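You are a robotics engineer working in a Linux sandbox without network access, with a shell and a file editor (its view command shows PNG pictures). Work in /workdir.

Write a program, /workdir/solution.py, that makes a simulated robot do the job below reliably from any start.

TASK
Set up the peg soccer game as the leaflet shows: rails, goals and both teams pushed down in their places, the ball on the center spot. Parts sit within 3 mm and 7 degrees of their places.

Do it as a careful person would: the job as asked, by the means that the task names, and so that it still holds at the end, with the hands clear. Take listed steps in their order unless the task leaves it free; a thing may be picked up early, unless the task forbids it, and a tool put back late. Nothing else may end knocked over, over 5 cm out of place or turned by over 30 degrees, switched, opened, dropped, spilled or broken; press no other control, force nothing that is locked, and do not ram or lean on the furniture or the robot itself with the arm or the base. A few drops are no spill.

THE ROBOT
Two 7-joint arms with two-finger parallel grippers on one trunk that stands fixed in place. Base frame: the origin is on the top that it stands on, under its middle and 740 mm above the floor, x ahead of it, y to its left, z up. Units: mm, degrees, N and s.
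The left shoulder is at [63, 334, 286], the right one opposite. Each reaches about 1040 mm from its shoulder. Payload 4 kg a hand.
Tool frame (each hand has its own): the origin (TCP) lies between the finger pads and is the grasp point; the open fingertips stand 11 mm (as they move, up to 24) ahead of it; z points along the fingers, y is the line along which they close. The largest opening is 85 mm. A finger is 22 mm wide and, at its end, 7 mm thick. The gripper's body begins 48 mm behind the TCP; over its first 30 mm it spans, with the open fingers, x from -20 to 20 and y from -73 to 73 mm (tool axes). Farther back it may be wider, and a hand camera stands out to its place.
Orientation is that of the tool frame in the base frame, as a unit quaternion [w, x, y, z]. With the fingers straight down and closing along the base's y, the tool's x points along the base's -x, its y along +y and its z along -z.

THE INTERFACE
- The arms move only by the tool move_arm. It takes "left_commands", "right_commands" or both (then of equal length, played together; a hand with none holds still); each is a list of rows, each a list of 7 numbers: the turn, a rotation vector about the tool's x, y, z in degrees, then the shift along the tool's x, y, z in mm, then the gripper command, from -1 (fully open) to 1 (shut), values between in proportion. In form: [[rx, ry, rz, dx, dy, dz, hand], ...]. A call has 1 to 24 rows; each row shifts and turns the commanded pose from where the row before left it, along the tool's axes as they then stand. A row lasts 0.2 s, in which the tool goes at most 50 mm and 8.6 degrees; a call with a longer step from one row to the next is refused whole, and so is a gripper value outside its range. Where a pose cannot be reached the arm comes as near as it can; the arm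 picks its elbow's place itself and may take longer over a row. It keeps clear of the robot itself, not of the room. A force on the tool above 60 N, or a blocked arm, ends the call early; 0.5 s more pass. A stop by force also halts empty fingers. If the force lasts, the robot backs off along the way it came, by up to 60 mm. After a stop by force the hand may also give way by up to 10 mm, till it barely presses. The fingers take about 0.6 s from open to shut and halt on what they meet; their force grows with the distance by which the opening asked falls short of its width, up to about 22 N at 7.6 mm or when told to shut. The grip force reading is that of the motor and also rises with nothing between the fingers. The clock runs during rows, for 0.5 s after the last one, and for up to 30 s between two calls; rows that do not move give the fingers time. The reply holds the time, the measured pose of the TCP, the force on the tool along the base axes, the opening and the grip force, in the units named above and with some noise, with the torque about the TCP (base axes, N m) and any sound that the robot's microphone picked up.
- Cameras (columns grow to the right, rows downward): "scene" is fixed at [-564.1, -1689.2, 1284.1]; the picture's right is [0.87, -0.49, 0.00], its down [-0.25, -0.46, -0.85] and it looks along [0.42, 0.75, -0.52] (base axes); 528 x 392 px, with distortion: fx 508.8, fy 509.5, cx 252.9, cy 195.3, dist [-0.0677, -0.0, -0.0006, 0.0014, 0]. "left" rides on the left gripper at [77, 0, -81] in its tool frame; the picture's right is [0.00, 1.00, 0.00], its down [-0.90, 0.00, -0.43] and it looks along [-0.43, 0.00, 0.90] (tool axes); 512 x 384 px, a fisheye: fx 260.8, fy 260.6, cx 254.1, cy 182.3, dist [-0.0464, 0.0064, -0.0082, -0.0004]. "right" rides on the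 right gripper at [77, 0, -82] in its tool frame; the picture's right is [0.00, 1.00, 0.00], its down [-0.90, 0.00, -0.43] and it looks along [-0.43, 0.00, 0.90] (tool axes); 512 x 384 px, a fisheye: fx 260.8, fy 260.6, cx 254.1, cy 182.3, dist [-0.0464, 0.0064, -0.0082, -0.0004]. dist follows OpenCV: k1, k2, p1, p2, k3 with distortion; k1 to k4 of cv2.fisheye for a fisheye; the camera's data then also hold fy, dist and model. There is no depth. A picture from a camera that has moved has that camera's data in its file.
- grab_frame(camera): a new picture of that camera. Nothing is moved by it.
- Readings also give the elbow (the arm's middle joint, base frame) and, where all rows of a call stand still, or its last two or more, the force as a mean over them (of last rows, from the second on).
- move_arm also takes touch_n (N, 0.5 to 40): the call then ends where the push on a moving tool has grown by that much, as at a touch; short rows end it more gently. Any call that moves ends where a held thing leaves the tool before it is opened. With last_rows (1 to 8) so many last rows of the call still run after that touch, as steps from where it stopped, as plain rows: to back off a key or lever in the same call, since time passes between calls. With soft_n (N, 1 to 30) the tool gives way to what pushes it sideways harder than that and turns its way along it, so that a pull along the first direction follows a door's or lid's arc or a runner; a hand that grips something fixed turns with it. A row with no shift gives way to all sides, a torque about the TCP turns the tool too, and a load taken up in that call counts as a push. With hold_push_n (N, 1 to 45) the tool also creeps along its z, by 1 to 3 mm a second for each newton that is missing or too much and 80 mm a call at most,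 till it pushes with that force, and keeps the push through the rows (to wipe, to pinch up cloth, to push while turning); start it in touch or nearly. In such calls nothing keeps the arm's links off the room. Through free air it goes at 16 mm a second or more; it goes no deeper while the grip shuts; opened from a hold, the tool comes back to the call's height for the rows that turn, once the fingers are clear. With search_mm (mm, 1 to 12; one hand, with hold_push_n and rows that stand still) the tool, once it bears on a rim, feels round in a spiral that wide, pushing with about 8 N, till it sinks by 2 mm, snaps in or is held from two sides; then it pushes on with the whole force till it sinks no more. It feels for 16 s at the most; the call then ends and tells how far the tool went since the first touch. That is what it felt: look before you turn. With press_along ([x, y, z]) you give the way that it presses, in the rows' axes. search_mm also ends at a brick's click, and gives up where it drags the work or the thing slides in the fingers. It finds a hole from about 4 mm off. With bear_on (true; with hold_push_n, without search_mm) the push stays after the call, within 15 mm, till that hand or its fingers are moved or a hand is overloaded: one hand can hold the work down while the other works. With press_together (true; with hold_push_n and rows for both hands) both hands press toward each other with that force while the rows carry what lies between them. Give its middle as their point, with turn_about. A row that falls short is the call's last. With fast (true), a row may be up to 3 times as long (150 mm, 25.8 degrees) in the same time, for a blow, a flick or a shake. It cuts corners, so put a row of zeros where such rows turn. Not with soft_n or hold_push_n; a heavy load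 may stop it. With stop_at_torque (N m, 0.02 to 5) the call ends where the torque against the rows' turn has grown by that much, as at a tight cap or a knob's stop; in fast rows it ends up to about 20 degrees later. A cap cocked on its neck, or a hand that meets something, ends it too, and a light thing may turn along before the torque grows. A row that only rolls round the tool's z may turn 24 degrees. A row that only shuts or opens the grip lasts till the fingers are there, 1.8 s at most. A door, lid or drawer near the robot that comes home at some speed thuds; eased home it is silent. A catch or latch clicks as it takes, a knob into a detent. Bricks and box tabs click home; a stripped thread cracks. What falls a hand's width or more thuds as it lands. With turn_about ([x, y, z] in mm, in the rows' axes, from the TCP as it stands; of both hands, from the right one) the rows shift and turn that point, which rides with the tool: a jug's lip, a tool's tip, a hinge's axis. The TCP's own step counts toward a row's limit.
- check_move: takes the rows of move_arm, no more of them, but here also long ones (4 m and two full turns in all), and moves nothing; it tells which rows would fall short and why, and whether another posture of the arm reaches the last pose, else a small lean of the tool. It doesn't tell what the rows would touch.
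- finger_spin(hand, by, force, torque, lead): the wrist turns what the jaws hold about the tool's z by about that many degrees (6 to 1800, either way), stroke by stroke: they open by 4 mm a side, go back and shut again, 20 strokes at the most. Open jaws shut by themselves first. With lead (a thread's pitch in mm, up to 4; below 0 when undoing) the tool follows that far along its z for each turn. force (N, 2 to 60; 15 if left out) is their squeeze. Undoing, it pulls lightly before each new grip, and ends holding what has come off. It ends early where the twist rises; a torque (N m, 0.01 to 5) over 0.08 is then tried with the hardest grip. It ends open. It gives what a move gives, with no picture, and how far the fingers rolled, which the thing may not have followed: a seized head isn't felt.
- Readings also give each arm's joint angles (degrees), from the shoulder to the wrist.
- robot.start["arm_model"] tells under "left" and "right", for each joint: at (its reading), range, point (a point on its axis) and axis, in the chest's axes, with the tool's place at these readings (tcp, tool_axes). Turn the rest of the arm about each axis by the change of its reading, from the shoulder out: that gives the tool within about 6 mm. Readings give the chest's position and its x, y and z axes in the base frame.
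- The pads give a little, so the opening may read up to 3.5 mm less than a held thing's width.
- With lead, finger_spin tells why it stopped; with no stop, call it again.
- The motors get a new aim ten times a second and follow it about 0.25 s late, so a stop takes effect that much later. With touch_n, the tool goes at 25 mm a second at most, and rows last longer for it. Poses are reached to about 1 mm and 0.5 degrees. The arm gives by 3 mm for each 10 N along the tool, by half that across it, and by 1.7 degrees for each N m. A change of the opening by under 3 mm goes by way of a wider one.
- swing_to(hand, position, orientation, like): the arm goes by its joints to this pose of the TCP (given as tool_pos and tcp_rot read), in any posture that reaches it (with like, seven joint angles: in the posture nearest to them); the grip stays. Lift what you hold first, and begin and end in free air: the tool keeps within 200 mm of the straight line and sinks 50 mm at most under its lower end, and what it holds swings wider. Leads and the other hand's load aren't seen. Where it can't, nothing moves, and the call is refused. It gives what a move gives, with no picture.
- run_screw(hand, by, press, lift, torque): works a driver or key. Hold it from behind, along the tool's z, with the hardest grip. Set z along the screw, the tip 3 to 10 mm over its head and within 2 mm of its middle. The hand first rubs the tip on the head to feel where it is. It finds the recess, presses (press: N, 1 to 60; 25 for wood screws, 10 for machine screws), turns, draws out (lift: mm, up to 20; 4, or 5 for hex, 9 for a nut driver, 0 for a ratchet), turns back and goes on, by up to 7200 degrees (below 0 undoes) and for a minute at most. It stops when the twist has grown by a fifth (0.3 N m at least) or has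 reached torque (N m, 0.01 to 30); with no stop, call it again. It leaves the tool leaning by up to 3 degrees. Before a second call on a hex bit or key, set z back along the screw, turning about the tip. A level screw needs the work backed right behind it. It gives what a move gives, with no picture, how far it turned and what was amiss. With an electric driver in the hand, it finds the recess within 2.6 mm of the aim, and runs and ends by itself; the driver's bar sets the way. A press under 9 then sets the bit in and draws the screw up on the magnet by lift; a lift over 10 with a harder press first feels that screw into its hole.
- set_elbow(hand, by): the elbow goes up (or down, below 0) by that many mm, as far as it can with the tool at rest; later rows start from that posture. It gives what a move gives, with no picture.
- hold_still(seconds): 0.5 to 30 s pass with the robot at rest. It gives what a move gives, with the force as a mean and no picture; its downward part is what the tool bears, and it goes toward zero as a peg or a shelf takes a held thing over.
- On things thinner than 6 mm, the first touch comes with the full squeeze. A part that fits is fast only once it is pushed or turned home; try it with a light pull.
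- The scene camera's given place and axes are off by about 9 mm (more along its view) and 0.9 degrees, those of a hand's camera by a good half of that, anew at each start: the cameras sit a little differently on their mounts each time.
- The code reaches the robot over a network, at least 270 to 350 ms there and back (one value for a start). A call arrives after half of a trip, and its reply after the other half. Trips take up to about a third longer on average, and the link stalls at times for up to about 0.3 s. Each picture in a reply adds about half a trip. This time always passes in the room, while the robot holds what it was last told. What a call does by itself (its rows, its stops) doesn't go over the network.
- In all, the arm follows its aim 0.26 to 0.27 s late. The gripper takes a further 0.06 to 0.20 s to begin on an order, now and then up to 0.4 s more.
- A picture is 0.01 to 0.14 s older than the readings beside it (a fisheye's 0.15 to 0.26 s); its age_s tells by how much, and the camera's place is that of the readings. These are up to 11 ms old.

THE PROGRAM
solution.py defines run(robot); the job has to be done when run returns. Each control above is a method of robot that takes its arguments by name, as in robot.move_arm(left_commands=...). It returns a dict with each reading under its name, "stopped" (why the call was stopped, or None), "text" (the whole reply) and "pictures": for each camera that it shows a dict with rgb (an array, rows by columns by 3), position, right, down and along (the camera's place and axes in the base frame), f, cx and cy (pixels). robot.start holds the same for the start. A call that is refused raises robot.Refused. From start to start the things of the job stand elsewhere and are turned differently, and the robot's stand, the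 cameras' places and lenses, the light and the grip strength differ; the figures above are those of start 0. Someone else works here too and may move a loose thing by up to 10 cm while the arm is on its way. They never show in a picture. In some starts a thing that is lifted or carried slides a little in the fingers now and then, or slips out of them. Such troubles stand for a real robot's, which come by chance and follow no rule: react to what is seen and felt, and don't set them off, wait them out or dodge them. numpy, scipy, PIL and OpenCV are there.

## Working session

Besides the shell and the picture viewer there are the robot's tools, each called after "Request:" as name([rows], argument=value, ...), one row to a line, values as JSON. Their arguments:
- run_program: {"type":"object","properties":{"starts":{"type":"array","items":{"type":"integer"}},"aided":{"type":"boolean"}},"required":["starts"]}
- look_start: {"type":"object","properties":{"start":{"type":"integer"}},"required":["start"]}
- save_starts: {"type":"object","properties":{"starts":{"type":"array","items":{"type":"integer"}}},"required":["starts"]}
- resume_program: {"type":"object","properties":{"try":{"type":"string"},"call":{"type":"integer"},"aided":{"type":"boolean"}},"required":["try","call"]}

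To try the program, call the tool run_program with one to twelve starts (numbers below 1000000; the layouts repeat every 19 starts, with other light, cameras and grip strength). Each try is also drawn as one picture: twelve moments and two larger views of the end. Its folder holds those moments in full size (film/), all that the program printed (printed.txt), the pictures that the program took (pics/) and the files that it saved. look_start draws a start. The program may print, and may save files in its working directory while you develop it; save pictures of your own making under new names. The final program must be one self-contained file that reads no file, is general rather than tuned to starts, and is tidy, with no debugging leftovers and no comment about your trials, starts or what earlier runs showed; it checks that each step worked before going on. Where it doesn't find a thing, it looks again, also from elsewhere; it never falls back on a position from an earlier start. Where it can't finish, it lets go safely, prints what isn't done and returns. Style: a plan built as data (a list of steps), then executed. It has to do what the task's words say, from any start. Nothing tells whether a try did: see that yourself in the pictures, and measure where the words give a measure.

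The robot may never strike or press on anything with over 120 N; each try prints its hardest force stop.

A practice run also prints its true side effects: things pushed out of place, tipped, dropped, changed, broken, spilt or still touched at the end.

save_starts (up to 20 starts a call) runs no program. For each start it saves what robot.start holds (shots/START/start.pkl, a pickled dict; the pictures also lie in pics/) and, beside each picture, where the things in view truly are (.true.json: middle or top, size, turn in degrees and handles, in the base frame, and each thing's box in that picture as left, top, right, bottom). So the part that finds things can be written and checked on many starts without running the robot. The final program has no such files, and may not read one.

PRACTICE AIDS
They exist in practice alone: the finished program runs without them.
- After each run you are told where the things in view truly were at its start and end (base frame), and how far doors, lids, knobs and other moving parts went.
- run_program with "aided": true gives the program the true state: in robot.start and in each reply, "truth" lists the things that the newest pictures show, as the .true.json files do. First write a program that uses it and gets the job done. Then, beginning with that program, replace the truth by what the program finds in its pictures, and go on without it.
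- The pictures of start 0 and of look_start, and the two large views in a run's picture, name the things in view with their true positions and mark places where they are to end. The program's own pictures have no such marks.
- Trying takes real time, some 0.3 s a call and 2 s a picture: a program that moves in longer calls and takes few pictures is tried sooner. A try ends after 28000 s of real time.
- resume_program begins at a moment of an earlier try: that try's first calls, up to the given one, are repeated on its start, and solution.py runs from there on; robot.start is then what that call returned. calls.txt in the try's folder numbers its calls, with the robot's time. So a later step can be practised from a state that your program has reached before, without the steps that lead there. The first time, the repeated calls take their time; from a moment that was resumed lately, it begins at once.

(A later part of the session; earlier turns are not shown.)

View /workdir/v/m.png

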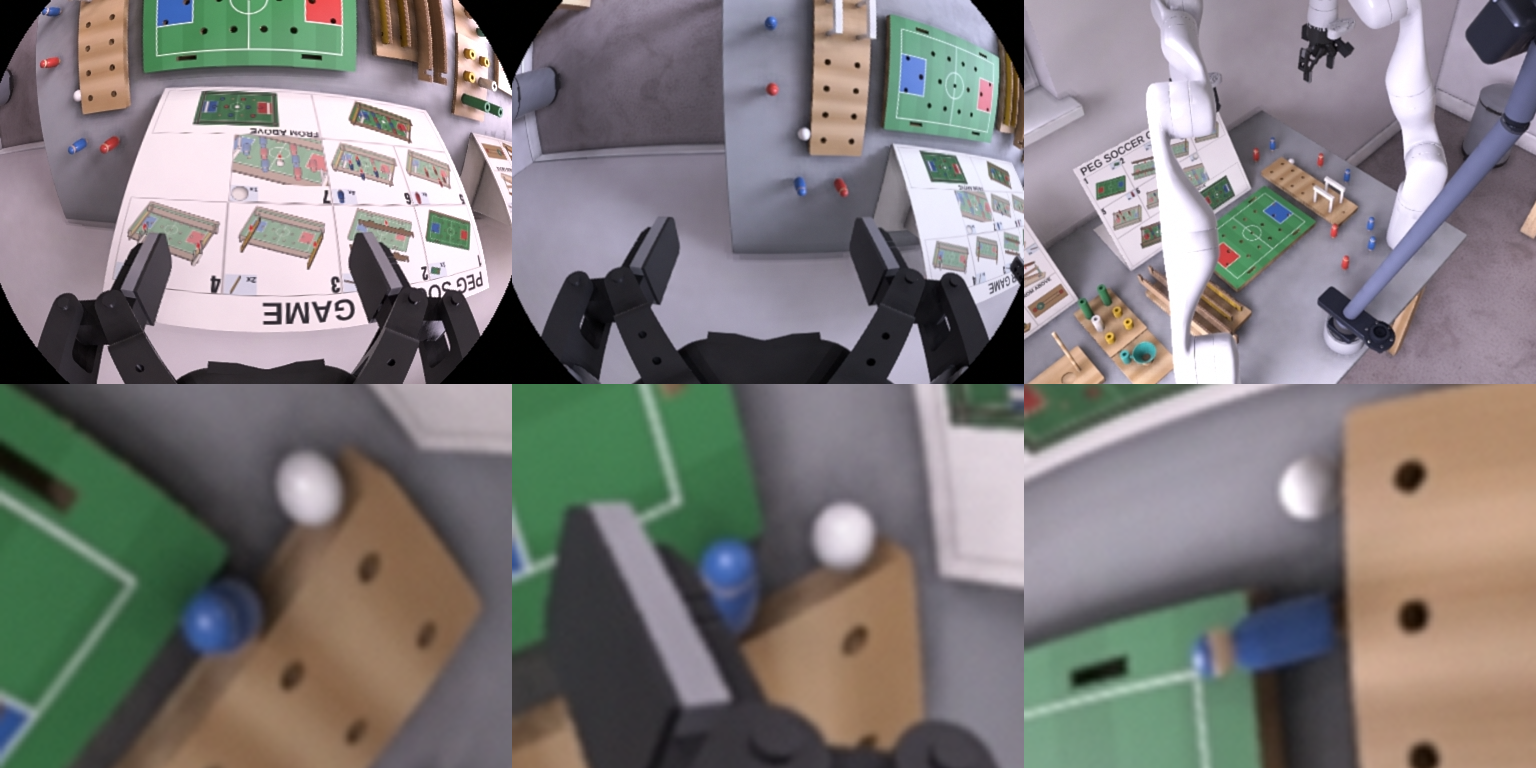

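Request:
run_program(starts=[1,2,4,5,6,7,8,9,12,14,16,18], aided=true)

```text
start 1: the program ran to its end; ended at 1092 s after 536 calls; force stops 0; side effects: none; picture: runs/014_start1/film.png
truly, at the start (base frame, mm): long rail middle [350.0, 255.0, 27.0], turned 6.0 degrees; end rail middle [357.0, 187.0, 20.0], turned 6.0 degrees; white goal middle [290.0, -259.0, 40.0], turned -90.0 degrees; red peg player middle [333.0, -384.0, 27.0], turned -58.0 degrees; red peg player middle [231.0, -335.0, 27.0], turned 134.0 degrees; red peg player middle [381.0, -339.0, 27.0], turned -152.0 degrees; red peg player middle [574.0, -299.0, 27.0], turned -32.0 degrees; long rail middle [347.0, 289.0, 27.0], turned 6.0 degrees; end rail middle [354.0, 221.0, 20.0], turned 6.0 degrees; white goal middle [290.0, -211.0, 40.0], turned -90.0 degrees; blue peg player middle [443.0, -321.0, 9.0], turned 1.0 degrees; blue peg player middle [153.0, -170.0, 27.0], turned -131.0 degrees; blue peg player middle [288.0, -355.0, 27.0], turned -114.0 degrees; blue peg player middle [159.0, -49.0, 27.0], turned -5.0 degrees; white wooden ball middle [221.0, -133.0, 10.0], turned 140.0 degrees; peg soccer leaflet middle [629.0, -5.0, 133.0], turned -90.0 degrees
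truly, at the end (base frame, mm): long rail middle [450.0, -5.0, 29.0], turned -90.0 degrees; end rail middle [365.0, 130.0, 34.0], turned 0.0 degrees; white goal middle [365.0, -120.0, 42.0], turned -90.0 degrees; red peg player middle [413.0, 55.0, 34.0], turned -31.0 degrees; red peg player middle [317.0, 15.0, 34.0], turned 155.0 degrees; red peg player middle [365.0, -45.0, 34.0], turned 144.0 degrees; red peg player middle [365.0, 80.0, 34.0], turned 28.0 degrees; long rail middle [280.0, -4.0, 29.0], turned -90.0 degrees; end rail middle [365.0, -139.0, 34.0], turned 0.0 degrees; white goal middle [365.0, 110.0, 42.0], turned -90.0 degrees; blue peg player middle [413.0, -25.0, 34.0], turned 31.0 degrees; blue peg player middle [317.0, -65.0, 34.0], turned -138.0 degrees; blue peg player middle [365.0, 35.0, 34.0], turned -64.0 degrees; blue peg player middle [365.0, -90.0, 34.0], turned 43.0 degrees; white wooden ball middle [365.0, -5.0, 27.0], turned 165.0 degrees; marble run base middle [365.0, 645.0, 123.0], turned -90.0 degrees
The game is set up.

start 2: the program ran to its end; ended at 974 s after 482 calls; force stops 0; side effects: none; picture: runs/014_start2/film.png
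truly, at the start (base frame, mm): long rail middle [291.0, 275.0, 27.0], turned -5.0 degrees; end rail middle [286.0, 207.0, 20.0], turned -5.0 degrees; white goal middle [290.0, -259.0, 40.0], turned -90.0 degrees; red peg player middle [360.0, -368.0, 27.0], turned 94.0 degrees; red peg player middle [433.0, -311.0, 27.0], turned -116.0 degrees; red peg player middle [196.0, 32.0, 27.0], turned 175.0 degrees; red peg player middle [456.0, -166.0, 20.0], turned -100.0 degrees; long rail middle [294.0, 309.0, 27.0], turned -5.0 degrees; end rail middle [289.0, 241.0, 20.0], turned -5.0 degrees; white goal middle [290.0, -211.0, 40.0], turned -90.0 degrees; blue peg player middle [146.0, -270.0, 27.0], turned -146.0 degrees; blue peg player middle [294.0, -330.0, 27.0], turned 28.0 degrees; blue peg player middle [506.0, -348.0, 27.0], turned -102.0 degrees; blue peg player middle [175.0, -231.0, 27.0], turned -62.0 degrees; white wooden ball middle [413.0, -239.0, 26.0], turned 63.0 degrees; soccer pitch middle [365.0, -5.0, 9.0], turned -90.0 degrees
truly, at the end (base frame, mm): long rail middle [450.0, -5.0, 29.0], turned -90.0 degrees; end rail middle [365.0, 130.0, 34.0], turned 0.0 degrees; white goal middle [366.0, -120.0, 42.0], turned -90.0 degrees; red peg player middle [365.0, -45.0, 34.0], turned 140.0 degrees; red peg player middle [413.0, 55.0, 34.0], turned -75.0 degrees; red peg player middle [365.0, 80.0, 34.0], turned 90.0 degrees; red peg player middle [317.0, 15.0, 34.0], turned -90.0 degrees; long rail middle [280.0, -5.0, 29.0], turned -90.0 degrees; end rail middle [364.0, -140.0, 34.0], turned 180.0 degrees; white goal middle [365.0, 111.0, 42.0], turned -90.0 degrees; blue peg player middle [365.0, 35.0, 34.0], turned -87.0 degrees; blue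 peg player middle [317.0, -65.0, 34.0], turned 84.0 degrees; blue peg player middle [413.0, -25.0, 34.0], turned -56.0 degrees; blue peg player middle [366.0, -90.0, 34.0], turned -42.0 degrees; white wooden ball middle [365.0, -5.0, 27.0], turned 75.0 degrees; catch cup middle [255.0, 645.0, 9.0], turned -90.0 degrees
The game is set up.

start 4: the program ran to its end; ended at 997 s after 497 calls; force stops 0; side effects: none; picture: runs/014_start4/film.png
truly, at the start (base frame, mm): long rail middle [315.0, 273.0, 27.0], turned 5.0 degrees; end rail middle [322.0, 206.0, 20.0], turned 5.0 degrees; white goal middle [290.0, -259.0, 40.0], turned -90.0 degrees; red peg player middle [244.0, -324.0, 27.0], turned 3.0 degrees; red peg player middle [284.0, -312.0, 27.0], turned -112.0 degrees; red peg player middle [621.0, -282.0, 27.0], turned -56.0 degrees; red peg player middle [179.0, -127.0, 27.0], turned 77.0 degrees; long rail middle [312.0, 307.0, 27.0], turned 5.0 degrees; end rail middle [319.0, 240.0, 20.0], turned 5.0 degrees; white goal middle [290.0, -211.0, 40.0], turned -90.0 degrees; blue peg player middle [364.0, -259.0, 32.0], turned 62.0 degrees; blue peg player middle [340.0, -357.0, 27.0], turned 67.0 degrees; blue peg player middle [106.0, -140.0, 27.0], turned 11.0 degrees; blue peg player middle [103.0, -186.0, 27.0], turned -57.0 degrees; white wooden ball middle [185.0, -300.0, 10.0], turned -135.0 degrees; peg soccer leaflet middle [629.0, -5.0, 133.0], turned -90.0 degrees
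truly, at the end (base frame, mm): long rail middle [450.0, -5.0, 29.0], turned -90.0 degrees; end rail middle [365.0, 130.0, 34.0], turned 0.0 degrees; white goal middle [366.0, -120.0, 42.0], turned -90.0 degrees; red peg player middle [365.0, -45.0, 34.0], turned 21.0 degrees; red peg player middle [317.0, 15.0, 34.0], turned -132.0 degrees; red peg player middle [413.0, 55.0, 34.0], turned -8.0 degrees; red peg player middle [365.0, 80.0, 34.0], turned -171.0 degrees; long rail middle [280.0, -5.0, 29.0], turned -90.0 degrees; end rail middle [365.0, -140.0, 34.0], turned 180.0 degrees; white goal middle [365.0, 110.0, 42.0], turned -90.0 degrees; blue peg player middle [365.0, -90.0, 34.0], turned 53.0 degrees; blue peg player middle [413.0, -25.0, 34.0], turned 109.0 degrees; blue peg player middle [317.0, -65.0, 34.0], turned 81.0 degrees; blue peg player middle [365.0, 35.0, 34.0], turned -38.0 degrees; white wooden ball middle [365.0, -5.0, 27.0], turned -108.0 degrees; red end cap middle [255.0, 575.0, 7.0], turned 90.0 degrees
The game is set up.

start 5: the program ran to its end; ended at 1426 s after 678 calls; force stops 0; side effects: end rail2 is still touched; picture: runs/014_start5/film.png
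truly, at the start (base frame, mm): long rail middle [339.0, 267.0, 27.0], turned -1.0 degrees; end rail middle [337.0, 199.0, 20.0], turned -1.0 degrees; white goal middle [290.0, -259.0, 40.0], turned -90.0 degrees; red peg player middle [456.0, -383.0, 27.0], turned -170.0 degrees; red peg player middle [515.0, -320.0, 9.0], turned -180.0 degrees; red peg player middle [499.0, -169.0, 27.0], turned -35.0 degrees; red peg player middle [317.0, -320.0, 27.0], turned 41.0 degrees; long rail middle [339.0, 301.0, 27.0], turned -1.0 degrees; end rail middle [338.0, 233.0, 20.0], turned -1.0 degrees; white goal middle [290.0, -211.0, 40.0], turned -90.0 degrees; blue peg player middle [371.0, -355.0, 27.0], turned -146.0 degrees; blue peg player middle [196.0, -7.0, 27.0], turned -163.0 degrees; blue peg player middle [473.0, -327.0, 27.0], turned -104.0 degrees; blue peg player middle [494.0, -3.0, 27.0], turned 57.0 degrees; white wooden ball middle [243.0, -99.0, 10.0], turned 30.0 degrees; peg soccer leaflet middle [629.0, -5.0, 133.0], turned -90.0 degrees
truly, at the end (base frame, mm): long rail middle [444.0, 51.0, 40.0], turned -86.0 degrees; end rail middle [350.0, 173.0, 40.0], turned 8.0 degrees; white goal middle [290.0, -259.0, 40.0], turned -90.0 degrees; red peg player middle [456.0, -383.0, 27.0], turned -170.0 degrees; red peg player middle [515.0, -320.0, 9.0], turned -180.0 degrees; red peg player middle [499.0, -169.0, 27.0], turned -35.0 degrees; red peg player middle [317.0, -320.0, 27.0], turned 41.0 degrees; long rail middle [320.0, -30.0, 21.0], turned -77.0 degrees; end rail middle [344.0, 21.0, 140.0], turned 165.0 degrees; white goal middle [290.0, -214.0, 40.0], turned -90.0 degrees; blue peg player middle [371.0, -355.0, 27.0], turned -146.0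 degrees; blue peg player middle [196.0, -7.0, 27.0], turned -163.0 degrees; blue peg player middle [473.0, -327.0, 27.0], turned -104.0 degrees; blue peg player middle [494.0, -3.0, 27.0], turned 57.0 degrees; white wooden ball middle [243.0, -99.0, 10.0], turned 30.0 degrees; soccer pitch middle [369.0, 20.0, 9.0], turned -84.0 degrees
Stopped: no end rail is to be found. Not done: end rail at the blue end, goal at the red end, goal at the blue end, red player at (0, 85), red player at (-48, 20), red player at (48, 60), red player at (0, -40), blue player at (0, -85), blue player at (-48, -60), blue player at (48, -20), blue player at (0, 40), ball on the center spot.

start 6: the program ran to its end; ended at 415 s after 189 calls; force stops 0; side effects: none; picture: runs/014_start6/film.png
truly, at the start (base frame, mm): long rail middle [385.0, 288.0, 27.0], turned 4.0 degrees; end rail middle [390.0, 220.0, 20.0], turned 4.0 degrees; white goal middle [290.0, -259.0, 40.0], turned -90.0 degrees; red peg player middle [499.0, 66.0, 27.0], turned 97.0 degrees; red peg player middle [223.0, -28.0, 27.0], turned 155.0 degrees; red peg player middle [237.0, -328.0, 27.0], turned -109.0 degrees; red peg player middle [444.0, -345.0, 27.0], turned 154.0 degrees; long rail middle [382.0, 321.0, 27.0], turned 4.0 degrees; end rail middle [387.0, 254.0, 20.0], turned 4.0 degrees; white goal middle [290.0, -211.0, 40.0], turned -90.0 degrees; blue peg player middle [449.0, -166.0, 19.0], turned -156.0 degrees; blue peg player middle [291.0, -321.0, 27.0], turned -80.0 degrees; blue peg player middle [184.0, -128.0, 27.0], turned 7.0 degrees; blue peg player middle [435.0, -385.0, 27.0], turned 174.0 degrees; white wooden ball middle [494.0, -176.0, 10.0], turned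 174.0 degrees; team stand middle [365.0, -235.0, 8.0], turned -90.0 degrees
truly, at the end (base frame, mm): long rail middle [450.0, -5.0, 29.0], turned 90.0 degrees; end rail middle [391.0, 163.0, 3.0], turned 0.0 degrees; white goal middle [290.0, -259.0, 40.0], turned -90.0 degrees; red peg player middle [499.0, 66.0, 27.0], turned 97.0 degrees; red peg player middle [223.0, -28.0, 27.0], turned 155.0 degrees; red peg player middle [237.0, -328.0, 27.0], turned -109.0 degrees; red peg player middle [444.0, -345.0, 27.0], turned 154.0 degrees; long rail middle [280.0, -4.0, 29.0], turned -90.0 degrees; end rail middle [388.0, 253.0, 20.0], turned 5.0 degrees; white goal middle [290.0, -211.0, 40.0], turned -90.0 degrees; blue peg player middle [180.0, 110.0, 27.0], turned -124.0 degrees; blue peg player middle [291.0, -321.0, 27.0], turned -80.0 degrees; blue peg player middle [184.0, -128.0, 27.0], turned 7.0 degrees; blue peg player middle [435.0, -385.0, 27.0], turned 174.0 degrees; white wooden ball middle [494.0, -176.0, 10.0], turned 174.0 degrees; soccer pitch middle [365.0, -5.0, 9.0], turned -90.0 degrees
CRASH , line 1752, in execute
    persist(self.do, step, tries=5)
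    ~~~~~~~^^^^^^^^^^^^^^^^^^^^^^^^
  File "solution.py", line 1364, in persist
    return action(*arguments)
  File "solution.py", line 1740, in do
    self.look_for_dropped(*drop.args[1:])
    ~~~~~~~~~~~~~~~~~~~~~^^^^^^^^^^^^^^^^
  File "solution.py", line 1726, in look_for_dropped
    raise SystemError("dropped")
SystemError: dropped

start 7: the program ran to its end; ended at 914 s after 463 calls; force stops 0; side effects: none; picture: runs/014_start7/film.png
truly, at the start (base frame, mm): long rail middle [353.0, 272.0, 27.0], turned -4.0 degrees; end rail middle [348.0, 204.0, 20.0], turned -4.0 degrees; white goal middle [290.0, -259.0, 40.0], turned -90.0 degrees; red peg player middle [283.0, -345.0, 27.0], turned 156.0 degrees; red peg player middle [180.0, -38.0, 27.0], turned -68.0 degrees; red peg player middle [409.0, -352.0, 27.0], turned -73.0 degrees; red peg player middle [140.0, -94.0, 27.0], turned -27.0 degrees; long rail middle [355.0, 306.0, 27.0], turned -4.0 degrees; end rail middle [350.0, 238.0, 20.0], turned -4.0 degrees; white goal middle [290.0, -211.0, 40.0], turned -90.0 degrees; blue peg player middle [490.0, -211.0, 32.0], turned -90.0 degrees; blue peg player middle [526.0, -325.0, 27.0], turned 31.0 degrees; blue peg player middle [476.0, -361.0, 27.0], turned -71.0 degrees; blue peg player middle [515.0, -366.0, 27.0], turned -102.0 degrees; white wooden ball middle [293.0, -174.0, 10.0], turned 15.0 degrees; peg soccer leaflet middle [629.0, -5.0, 133.0], turned -90.0 degrees
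truly, at the end (base frame, mm): long rail middle [450.0, -4.0, 29.0], turned -90.0 degrees; end rail middle [365.0, 130.0, 34.0], turned 0.0 degrees; white goal middle [365.0, -120.0, 42.0], turned -90.0 degrees; red peg player middle [365.0, -45.0, 34.0], turned -158.0 degrees; red peg player middle [413.0, 55.0, 34.0], turned -18.0 degrees; red peg player middle [317.0, 15.0, 34.0], turned -36.0 degrees; long rail middle [280.0, -4.0, 29.0], turned -90.0 degrees; end rail middle [366.0, -140.0, 34.0], turned 0.0 degrees; white goal middle [364.0, 110.0, 42.0], turned -90.0 degrees; blue peg player middle [365.0, -90.0, 34.0], turned 17.0 degrees; blue peg player middle [317.0, -65.0, 34.0], turned 40.0 degrees; blue peg player middle [413.0, -25.0, 34.0], turned -38.0 degrees; blue peg player middle [365.0, 35.0, 34.0], turned -42.0 degrees; white wooden ball middle [365.0, -5.0, 27.0], turned 35.0 degrees; marble run base middle [365.0, 645.0, 123.0], turned -90.0 degrees; marble chute middle [365.0, 837.0, 34.0], turned -180.0 degrees
The game is set up.

start 8: the program ran to its end; ended at 962 s after 465 calls; force stops 0; side effects: none; picture: runs/014_start8/film.png
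truly, at the start (base frame, mm): long rail middle [349.0, 248.0, 27.0], turned -1.0 degrees; end rail middle [348.0, 180.0, 20.0], turned -1.0 degrees; white goal middle [290.0, -259.0, 40.0], turned -90.0 degrees; red peg player middle [203.0, -362.0, 27.0], turned -130.0 degrees; red peg player middle [99.0, -220.0, 27.0], turned 72.0 degrees; red peg player middle [377.0, -180.0, 27.0], turned 71.0 degrees; red peg player middle [553.0, -314.0, 27.0], turned 17.0 degrees; long rail middle [350.0, 282.0, 27.0], turned -1.0 degrees; end rail middle [349.0, 214.0, 20.0], turned -1.0 degrees; white goal middle [290.0, -211.0, 40.0], turned -90.0 degrees; blue peg player middle [276.0, -343.0, 27.0], turned -56.0 degrees; blue peg player middle [445.0, -181.0, 27.0], turned -105.0 degrees; blue peg player middle [103.0, -73.0, 27.0], turned -151.0 degrees; blue peg player middle [344.0, -366.0, 27.0], turned 81.0 degrees; white wooden ball middle [377.0, -295.0, 10.0], turned 94.0 degrees; soccer pitch middle [365.0, -5.0, 9.0], turned -90.0 degrees
truly, at the end (base frame, mm): long rail middle [450.0, -4.0, 29.0], turned -90.0 degrees; end rail middle [365.0, 130.0, 34.0], turned 0.0 degrees; white goal middle [365.0, -120.0, 42.0], turned -90.0 degrees; red peg player middle [365.0, -45.0, 34.0], turned -73.0 degrees; red peg player middle [317.0, 15.0, 34.0], turned 94.0 degrees; red peg player middle [365.0, 80.0, 34.0], turned -127.0 degrees; red peg player middle [413.0, 55.0, 34.0], turned 27.0 degrees; long rail middle [280.0, -4.0, 29.0], turned -90.0 degrees; end rail middle [364.0, -139.0, 34.0], turned -180.0 degrees; white goal middle [365.0, 110.0, 42.0], turned -90.0 degrees; blue peg player middle [413.0, -25.0, 34.0], turned -34.0 degrees; blue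 peg player middle [365.0, -90.0, 34.0], turned -87.0 degrees; blue peg player middle [317.0, -65.0, 34.0], turned -171.0 degrees; blue peg player middle [365.0, 35.0, 34.0], turned 143.0 degrees; white wooden ball middle [365.0, -5.0, 27.0], turned 130.0 degrees; catch cup middle [255.0, 645.0, 9.0], turned -90.0 degrees
The game is set up.

start 9: the program ran to its end; ended at 649 s after 289 calls; force stops 0; side effects: side rail2 is still touched; picture: runs/014_start9/film.png
truly, at the start (base frame, mm): long rail middle [284.0, -58.0, 27.0], turned 1.0 degrees; end rail middle [285.0, -126.0, 20.0], turned 1.0 degrees; white goal middle [240.0, -609.0, 40.0], turned -90.0 degrees; red peg player middle [281.0, -692.0, 27.0], turned 50.0 degrees; red peg player middle [241.0, -667.0, 27.0], turned -2.0 degrees; red peg player middle [167.0, -461.0, 27.0], turned 77.0 degrees; red peg player middle [449.0, -334.0, 27.0], turned -114.0 degrees; long rail middle [283.0, -24.0, 27.0], turned 1.0 degrees; end rail middle [284.0, -92.0, 20.0], turned 1.0 degrees; white goal middle [240.0, -561.0, 40.0], turned -90.0 degrees; blue peg player middle [549.0, -632.0, 27.0], turned 113.0 degrees; blue peg player middle [98.0, -574.0, 27.0], turned -167.0 degrees; blue peg player middle [56.0, -613.0, 27.0], turned -132.0 degrees; blue peg player middle [140.0, -523.0, 27.0], turned -72.0 degrees; white wooden ball middle [168.0, -405.0, 10.0], turned -165.0 degrees; long spacer middle [420.0, 39.0, 40.0], turned -90.0 degrees
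truly, at the end (base frame, mm): long rail middle [400.0, -355.0, 29.0], turned 90.0 degrees; end rail middle [285.0, -125.0, 20.0], turned 2.0 degrees; white goal middle [240.0, -609.0, 40.0], turned -90.0 degrees; red peg player middle [281.0, -692.0, 27.0], turned 50.0 degrees; red peg player middle [241.0, -667.0, 27.0], turned -2.0 degrees; red peg player middle [167.0, -461.0, 27.0], turned 77.0 degrees; red peg player middle [449.0, -334.0, 27.0], turned -114.0 degrees; long rail middle [282.0, -22.0, 88.0], turned 1.0 degrees; end rail middle [284.0, -91.0, 20.0], turned 2.0 degrees; white goal middle [240.0, -561.0, 40.0], turned -90.0 degrees; blue peg player middle [98.0, -574.0, 27.0], turned -167.0 degrees; blue peg player middle [56.0, -613.0, 27.0], turned -132.0 degrees; blue peg player middle [140.0, -523.0, 27.0], turned -72.0 degrees; white wooden ball middle [168.0, -405.0, 10.0], turned -165.0 degrees; rail stand middle [283.0, -74.0, 8.0], turned -88.0 degrees; short spacer middle [330.0, 39.0, 16.0], turned -90.0 degrees
Stopped: no long rail is to be found. Not done: near long rail, end rail at the red end, end rail at the blue end, goal at the red end, goal at the blue end, red player at (0, 85), red player at (-48, 20), red player at (48, 60), red player at (0, -40), blue player at (0, -85), blue player at (-48, -60), blue player at (48, -20), blue player at (0, 40), ball on the center spot.

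start 12: the program ran to its end; ended at 1257 s after 966 calls; force stops 0; side effects: red peg2 is still touched; picture: runs/014_start12/film.png
truly, at the start (base frame, mm): long rail middle [276.0, 231.0, 27.0], turned 1.0 degrees; end rail middle [277.0, 163.0, 20.0], turned 1.0 degrees; white goal middle [290.0, -309.0, 40.0], turned -90.0 degrees; red peg player middle [357.0, -375.0, 9.0], turned 177.0 degrees; red peg player middle [155.0, -264.0, 27.0], turned -137.0 degrees; red peg player middle [502.0, -106.0, 27.0], turned -32.0 degrees; red peg player middle [466.0, -389.0, 27.0], turned 145.0 degrees; long rail middle [276.0, 265.0, 27.0], turned 1.0 degrees; end rail middle [277.0, 197.0, 20.0], turned 1.0 degrees; white goal middle [290.0, -261.0, 40.0], turned -90.0 degrees; blue peg player middle [498.0, -163.0, 27.0], turned -157.0 degrees; blue peg player middle [95.0, -90.0, 27.0], turned 149.0 degrees; blue peg player middle [187.0, -347.0, 27.0], turned -38.0 degrees; blue peg player middle [210.0, -49.0, 27.0], turned -34.0 degrees; white wooden ball middle [178.0, -217.0, 10.0], turned -110.0 degrees; soccer pitch middle [365.0, -55.0, 9.0], turned -90.0 degrees
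truly, at the end (base frame, mm): long rail middle [450.0, -55.0, 29.0], turned 90.0 degrees; end rail middle [365.0, 80.0, 34.0], turned 0.0 degrees; white goal middle [365.0, -170.0, 42.0], turned -90.0 degrees; red peg player middle [317.0, -35.0, 34.0], turned 23.0 degrees; red peg player middle [155.0, -264.0, 90.0], turned -138.0 degrees; red peg player middle [365.0, 30.0, 34.0], turned 60.0 degrees; red peg player middle [413.0, 5.0, 34.0], turned 163.0 degrees; long rail middle [280.0, -56.0, 29.0], turned -90.0 degrees; end rail middle [365.0, -190.0, 34.0], turned -180.0 degrees; white goal middle [365.0, 60.0, 42.0], turned -90.0 degrees; blue peg player middle [498.0, -163.0, 27.0], turned -157.0 degrees; blue peg player middle [95.0, -90.0, 27.0], turned 149.0 degrees; blue peg player middle [187.0, -347.0, 27.0], turned -38.0 degrees; white wooden ball middle [178.0, -217.0, 10.0], turned -110.0 degrees; peg soccer leaflet middle [629.0, -55.0, 133.0], turned -90.0 degrees; team stand middle [365.0, -285.0, 8.0], turned -90.0 degrees
Stopped: no red player is to be found. Not done: red player at (0, -40), blue player at (0, -85), blue player at (-48, -60), blue player at (48, -20), blue player at (0, 40), ball on the center spot.

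start 14: the program ran to its end; ended at 844 s after 413 calls; force stops 0; side effects: none; picture: runs/014_start14/film.png
truly, at the start (base frame, mm): long rail middle [364.0, 281.0, 27.0], turned -4.0 degrees; end rail middle [359.0, 214.0, 20.0], turned -4.0 degrees; white goal middle [290.0, -259.0, 40.0], turned -90.0 degrees; red peg player middle [179.0, -286.0, 27.0], turned -127.0 degrees; red peg player middle [155.0, -21.0, 27.0], turned -138.0 degrees; red peg player middle [210.0, -331.0, 27.0], turned -142.0 degrees; red peg player middle [212.0, 89.0, 27.0], turned -22.0 degrees; long rail middle [366.0, 315.0, 27.0], turned -4.0 degrees; end rail middle [362.0, 248.0, 20.0], turned -4.0 degrees; white goal middle [290.0, -211.0, 40.0], turned -90.0 degrees; blue peg player middle [333.0, -370.0, 9.0], turned 10.0 degrees; blue peg player middle [543.0, -347.0, 27.0], turned -135.0 degrees; blue peg player middle [286.0, -326.0, 9.0], turned 167.0 degrees; blue peg player middle [366.0, -378.0, 27.0], turned -153.0 degrees; white wooden ball middle [174.0, -246.0, 10.0], turned -175.0 degrees; peg soccer leaflet middle [629.0, -5.0, 133.0], turned -90.0 degrees
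truly, at the end (base frame, mm): long rail middle [450.0, -4.0, 29.0], turned 90.0 degrees; end rail middle [365.0, 130.0, 34.0], turned 0.0 degrees; white goal middle [364.0, -120.0, 42.0], turned -90.0 degrees; red peg player middle [159.0, -208.0, 9.0], turned -88.0 degrees; red peg player middle [365.0, 80.0, 34.0], turned -93.0 degrees; red peg player middle [317.0, 15.0, 34.0], turned -102.0 degrees; red peg player middle [183.0, -20.0, 9.0], turned 90.0 degrees; long rail middle [280.0, -4.0, 29.0], turned -90.0 degrees; end rail middle [364.0, -139.0, 34.0], turned 0.0 degrees; white goal middle [366.0, 110.0, 42.0], turned -90.0 degrees; blue peg player middle [333.0, -370.0, 9.0], turned 10.0 degrees; blue peg player middle [543.0, -347.0, 27.0], turned -135.0 degrees; blue peg player middle [286.0, -326.0, 9.0], turned 167.0 degrees; blue peg player middle [366.0, -378.0, 27.0], turned -153.0 degrees; white wooden ball middle [174.0, -246.0, 10.0], turned -175.0 degrees; soccer pitch middle [365.0, -5.0, 9.0], turned -90.0 degrees
Stopped: the red player is not between the fingers. Not done: red player at (48, 60), red player at (0, -40), blue player at (0, -85), blue player at (-48, -60), blue player at (48, -20), blue player at (0, 40), ball on the center spot.

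start 16: the program ran to its end; ended at 1076 s after 519 calls; force stops 0; side effects: none; picture: runs/014_start16/film.png
truly, at the start (base frame, mm): long rail middle [309.0, 203.0, 27.0], turned 4.0 degrees; end rail middle [314.0, 135.0, 20.0], turned 4.0 degrees; white goal middle [290.0, -309.0, 40.0], turned -90.0 degrees; red peg player middle [204.0, -207.0, 27.0], turned 121.0 degrees; red peg player middle [410.0, -392.0, 27.0], turned 60.0 degrees; red peg player middle [117.0, -146.0, 27.0], turned -95.0 degrees; red peg player middle [568.0, -273.0, 27.0], turned 62.0 degrees; long rail middle [307.0, 237.0, 27.0], turned 4.0 degrees; end rail middle [311.0, 169.0, 20.0], turned 4.0 degrees; white goal middle [290.0, -261.0, 40.0], turned -90.0 degrees; blue peg player middle [309.0, -395.0, 27.0], turned -161.0 degrees; blue peg player middle [566.0, -344.0, 27.0], turned -60.0 degrees; blue peg player middle [105.0, -242.0, 27.0], turned -44.0 degrees; blue peg player middle [147.0, -294.0, 27.0], turned -146.0 degrees; white wooden ball middle [482.0, -340.0, 10.0], turned 156.0 degrees; peg soccer leaflet middle [597.0, 29.0, 133.0], turned -92.0 degrees
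truly, at the end (base frame, mm): long rail middle [450.0, -55.0, 29.0], turned 90.0 degrees; end rail middle [365.0, 79.0, 34.0], turned 0.0 degrees; white goal middle [366.0, -170.0, 42.0], turned -90.0 degrees; red peg player middle [365.0, 29.0, 34.0], turned 61.0 degrees; red peg player middle [366.0, -95.0, 34.0], turned 108.0 degrees; red peg player middle [317.0, -36.0, 34.0], turned -105.0 degrees; red peg player middle [413.0, 5.0, 34.0], turned 82.0 degrees; long rail middle [280.0, -56.0, 29.0], turned -90.0 degrees; end rail middle [365.0, -191.0, 34.0], turned -180.0 degrees; white goal middle [365.0, 59.0, 42.0], turned -90.0 degrees; blue peg player middle [366.0, -140.0, 34.0], turned -89.0 degrees; blue peg player middle [413.0, -75.0, 34.0], turned -68.0 degrees; blue peg player middle [74.0, -278.0, 9.0], turned -42.0 degrees; blue peg player middle [317.0, -115.0, 34.0], turned -117.0 degrees; white wooden ball middle [482.0, -340.0, 10.0], turned 156.0 degrees; peg soccer leaflet middle [597.0, 29.0, 133.0], turned -92.0 degrees
Stopped: no blue player can be taken to its place. Not done: blue player at (0, 40), ball on the center spot.

start 18: the program ran to its end; ended at 990 s after 489 calls; force stops 0; side effects: none; picture: runs/014_start18/film.png
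truly, at the start (base frame, mm): long rail middle [273.0, 261.0, 27.0], turned -5.0 degrees; end rail middle [267.0, 193.0, 20.0], turned -5.0 degrees; white goal middle [240.0, -259.0, 40.0], turned -90.0 degrees; red peg player middle [463.0, -328.0, 27.0], turned -54.0 degrees; red peg player middle [447.0, 66.0, 27.0], turned -19.0 degrees; red peg player middle [288.0, -371.0, 27.0], turned 47.0 degrees; red peg player middle [56.0, -205.0, 27.0], turned -144.0 degrees; long rail middle [276.0, 295.0, 27.0], turned -5.0 degrees; end rail middle [270.0, 227.0, 20.0], turned -5.0 degrees; white goal middle [240.0, -211.0, 40.0], turned -90.0 degrees; blue peg player middle [411.0, -345.0, 27.0], turned -2.0 degrees; blue peg player middle [112.0, -199.0, 27.0], turned 67.0 degrees; blue peg player middle [107.0, -239.0, 27.0], turned 117.0 degrees; white wooden ball middle [113.0, -151.0, 10.0], turned 50.0 degrees; peg soccer leaflet middle [579.0, -5.0, 133.0], turned -90.0 degrees; soccer pitch middle [315.0, -5.0, 9.0], turned -90.0 degrees
truly, at the end (base frame, mm): long rail middle [400.0, -5.0, 29.0], turned 90.0 degrees; end rail middle [315.0, 130.0, 34.0], turned 0.0 degrees; white goal middle [315.0, -121.0, 42.0], turned -90.0 degrees; red peg player middle [363.0, 55.0, 34.0], turned -3.0 degrees; red peg player middle [315.0, 80.0, 34.0], turned 47.0 degrees; red peg player middle [316.0, -45.0, 34.0], turned 105.0 degrees; red peg player middle [267.0, 15.0, 34.0], turned -126.0 degrees; long rail middle [230.0, -5.0, 29.0], turned -90.0 degrees; end rail middle [315.0, -140.0, 34.0], turned 0.0 degrees; white goal middle [315.0, 110.0, 42.0], turned -90.0 degrees; blue peg player middle [363.0, -25.0, 34.0], turned 41.0 degrees; blue peg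 player middle [315.0, -90.0, 34.0], turned 106.0 degrees; blue peg player middle [315.0, 35.0, 34.0], turned 159.0 degrees; blue peg player middle [267.0, -66.0, 34.0], turned 23.0 degrees; white wooden ball middle [315.0, -5.0, 27.0], turned 84.0 degrees; marble run base middle [315.0, 645.0, 123.0], turned -90.0 degrees
The game is set up.
```

```bash
cd /workdir; ls; ls runs | tail -20; wc -l src/*.py; cat v/mem.txt | tail -5; cat v/mem.txt | head -3
```

```text
__pycache__
build.sh
cam.py
core.py
dev.py
ed.py
fake.py
inhand.py
kit.py
mont.py
off.py
pics
runs
shots
showlog.py
solution.py
src
start0
summ.py
summ.txt
t2.py
t3.py
t4.py
t_find.py
t_leaf.py
t_leaf2.py
t_pitch.py
t_plan.py
v
012_start0
012_start10
012_start13
012_start3
013_start0
013_start10
013_start13
013_start3
014_start1
014_start12
014_start14
014_start16
014_start18
014_start2
014_start4
014_start5
014_start6
014_start7
014_start8
014_start9
  224 src/a_base.py
  326 src/b_view.py
  333 src/c_parts.py
  166 src/d_arm.py
  107 src/e_room.py
  212 src/f_cell.py
  264 src/g_handle.py
  132 src/h_plan.py
   13 src/z_dbg.py
 1777 total
23:02:09 366 0.84 4
23:02:39 363 0.51 3
23:03:09 354 0.54 2
23:03:39 399 0.57 2
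23:04:09 350 0.34 2
22:09:59 345 0.69 2
22:10:29 343 0.42 2
22:10:59 607 0.85 18
```

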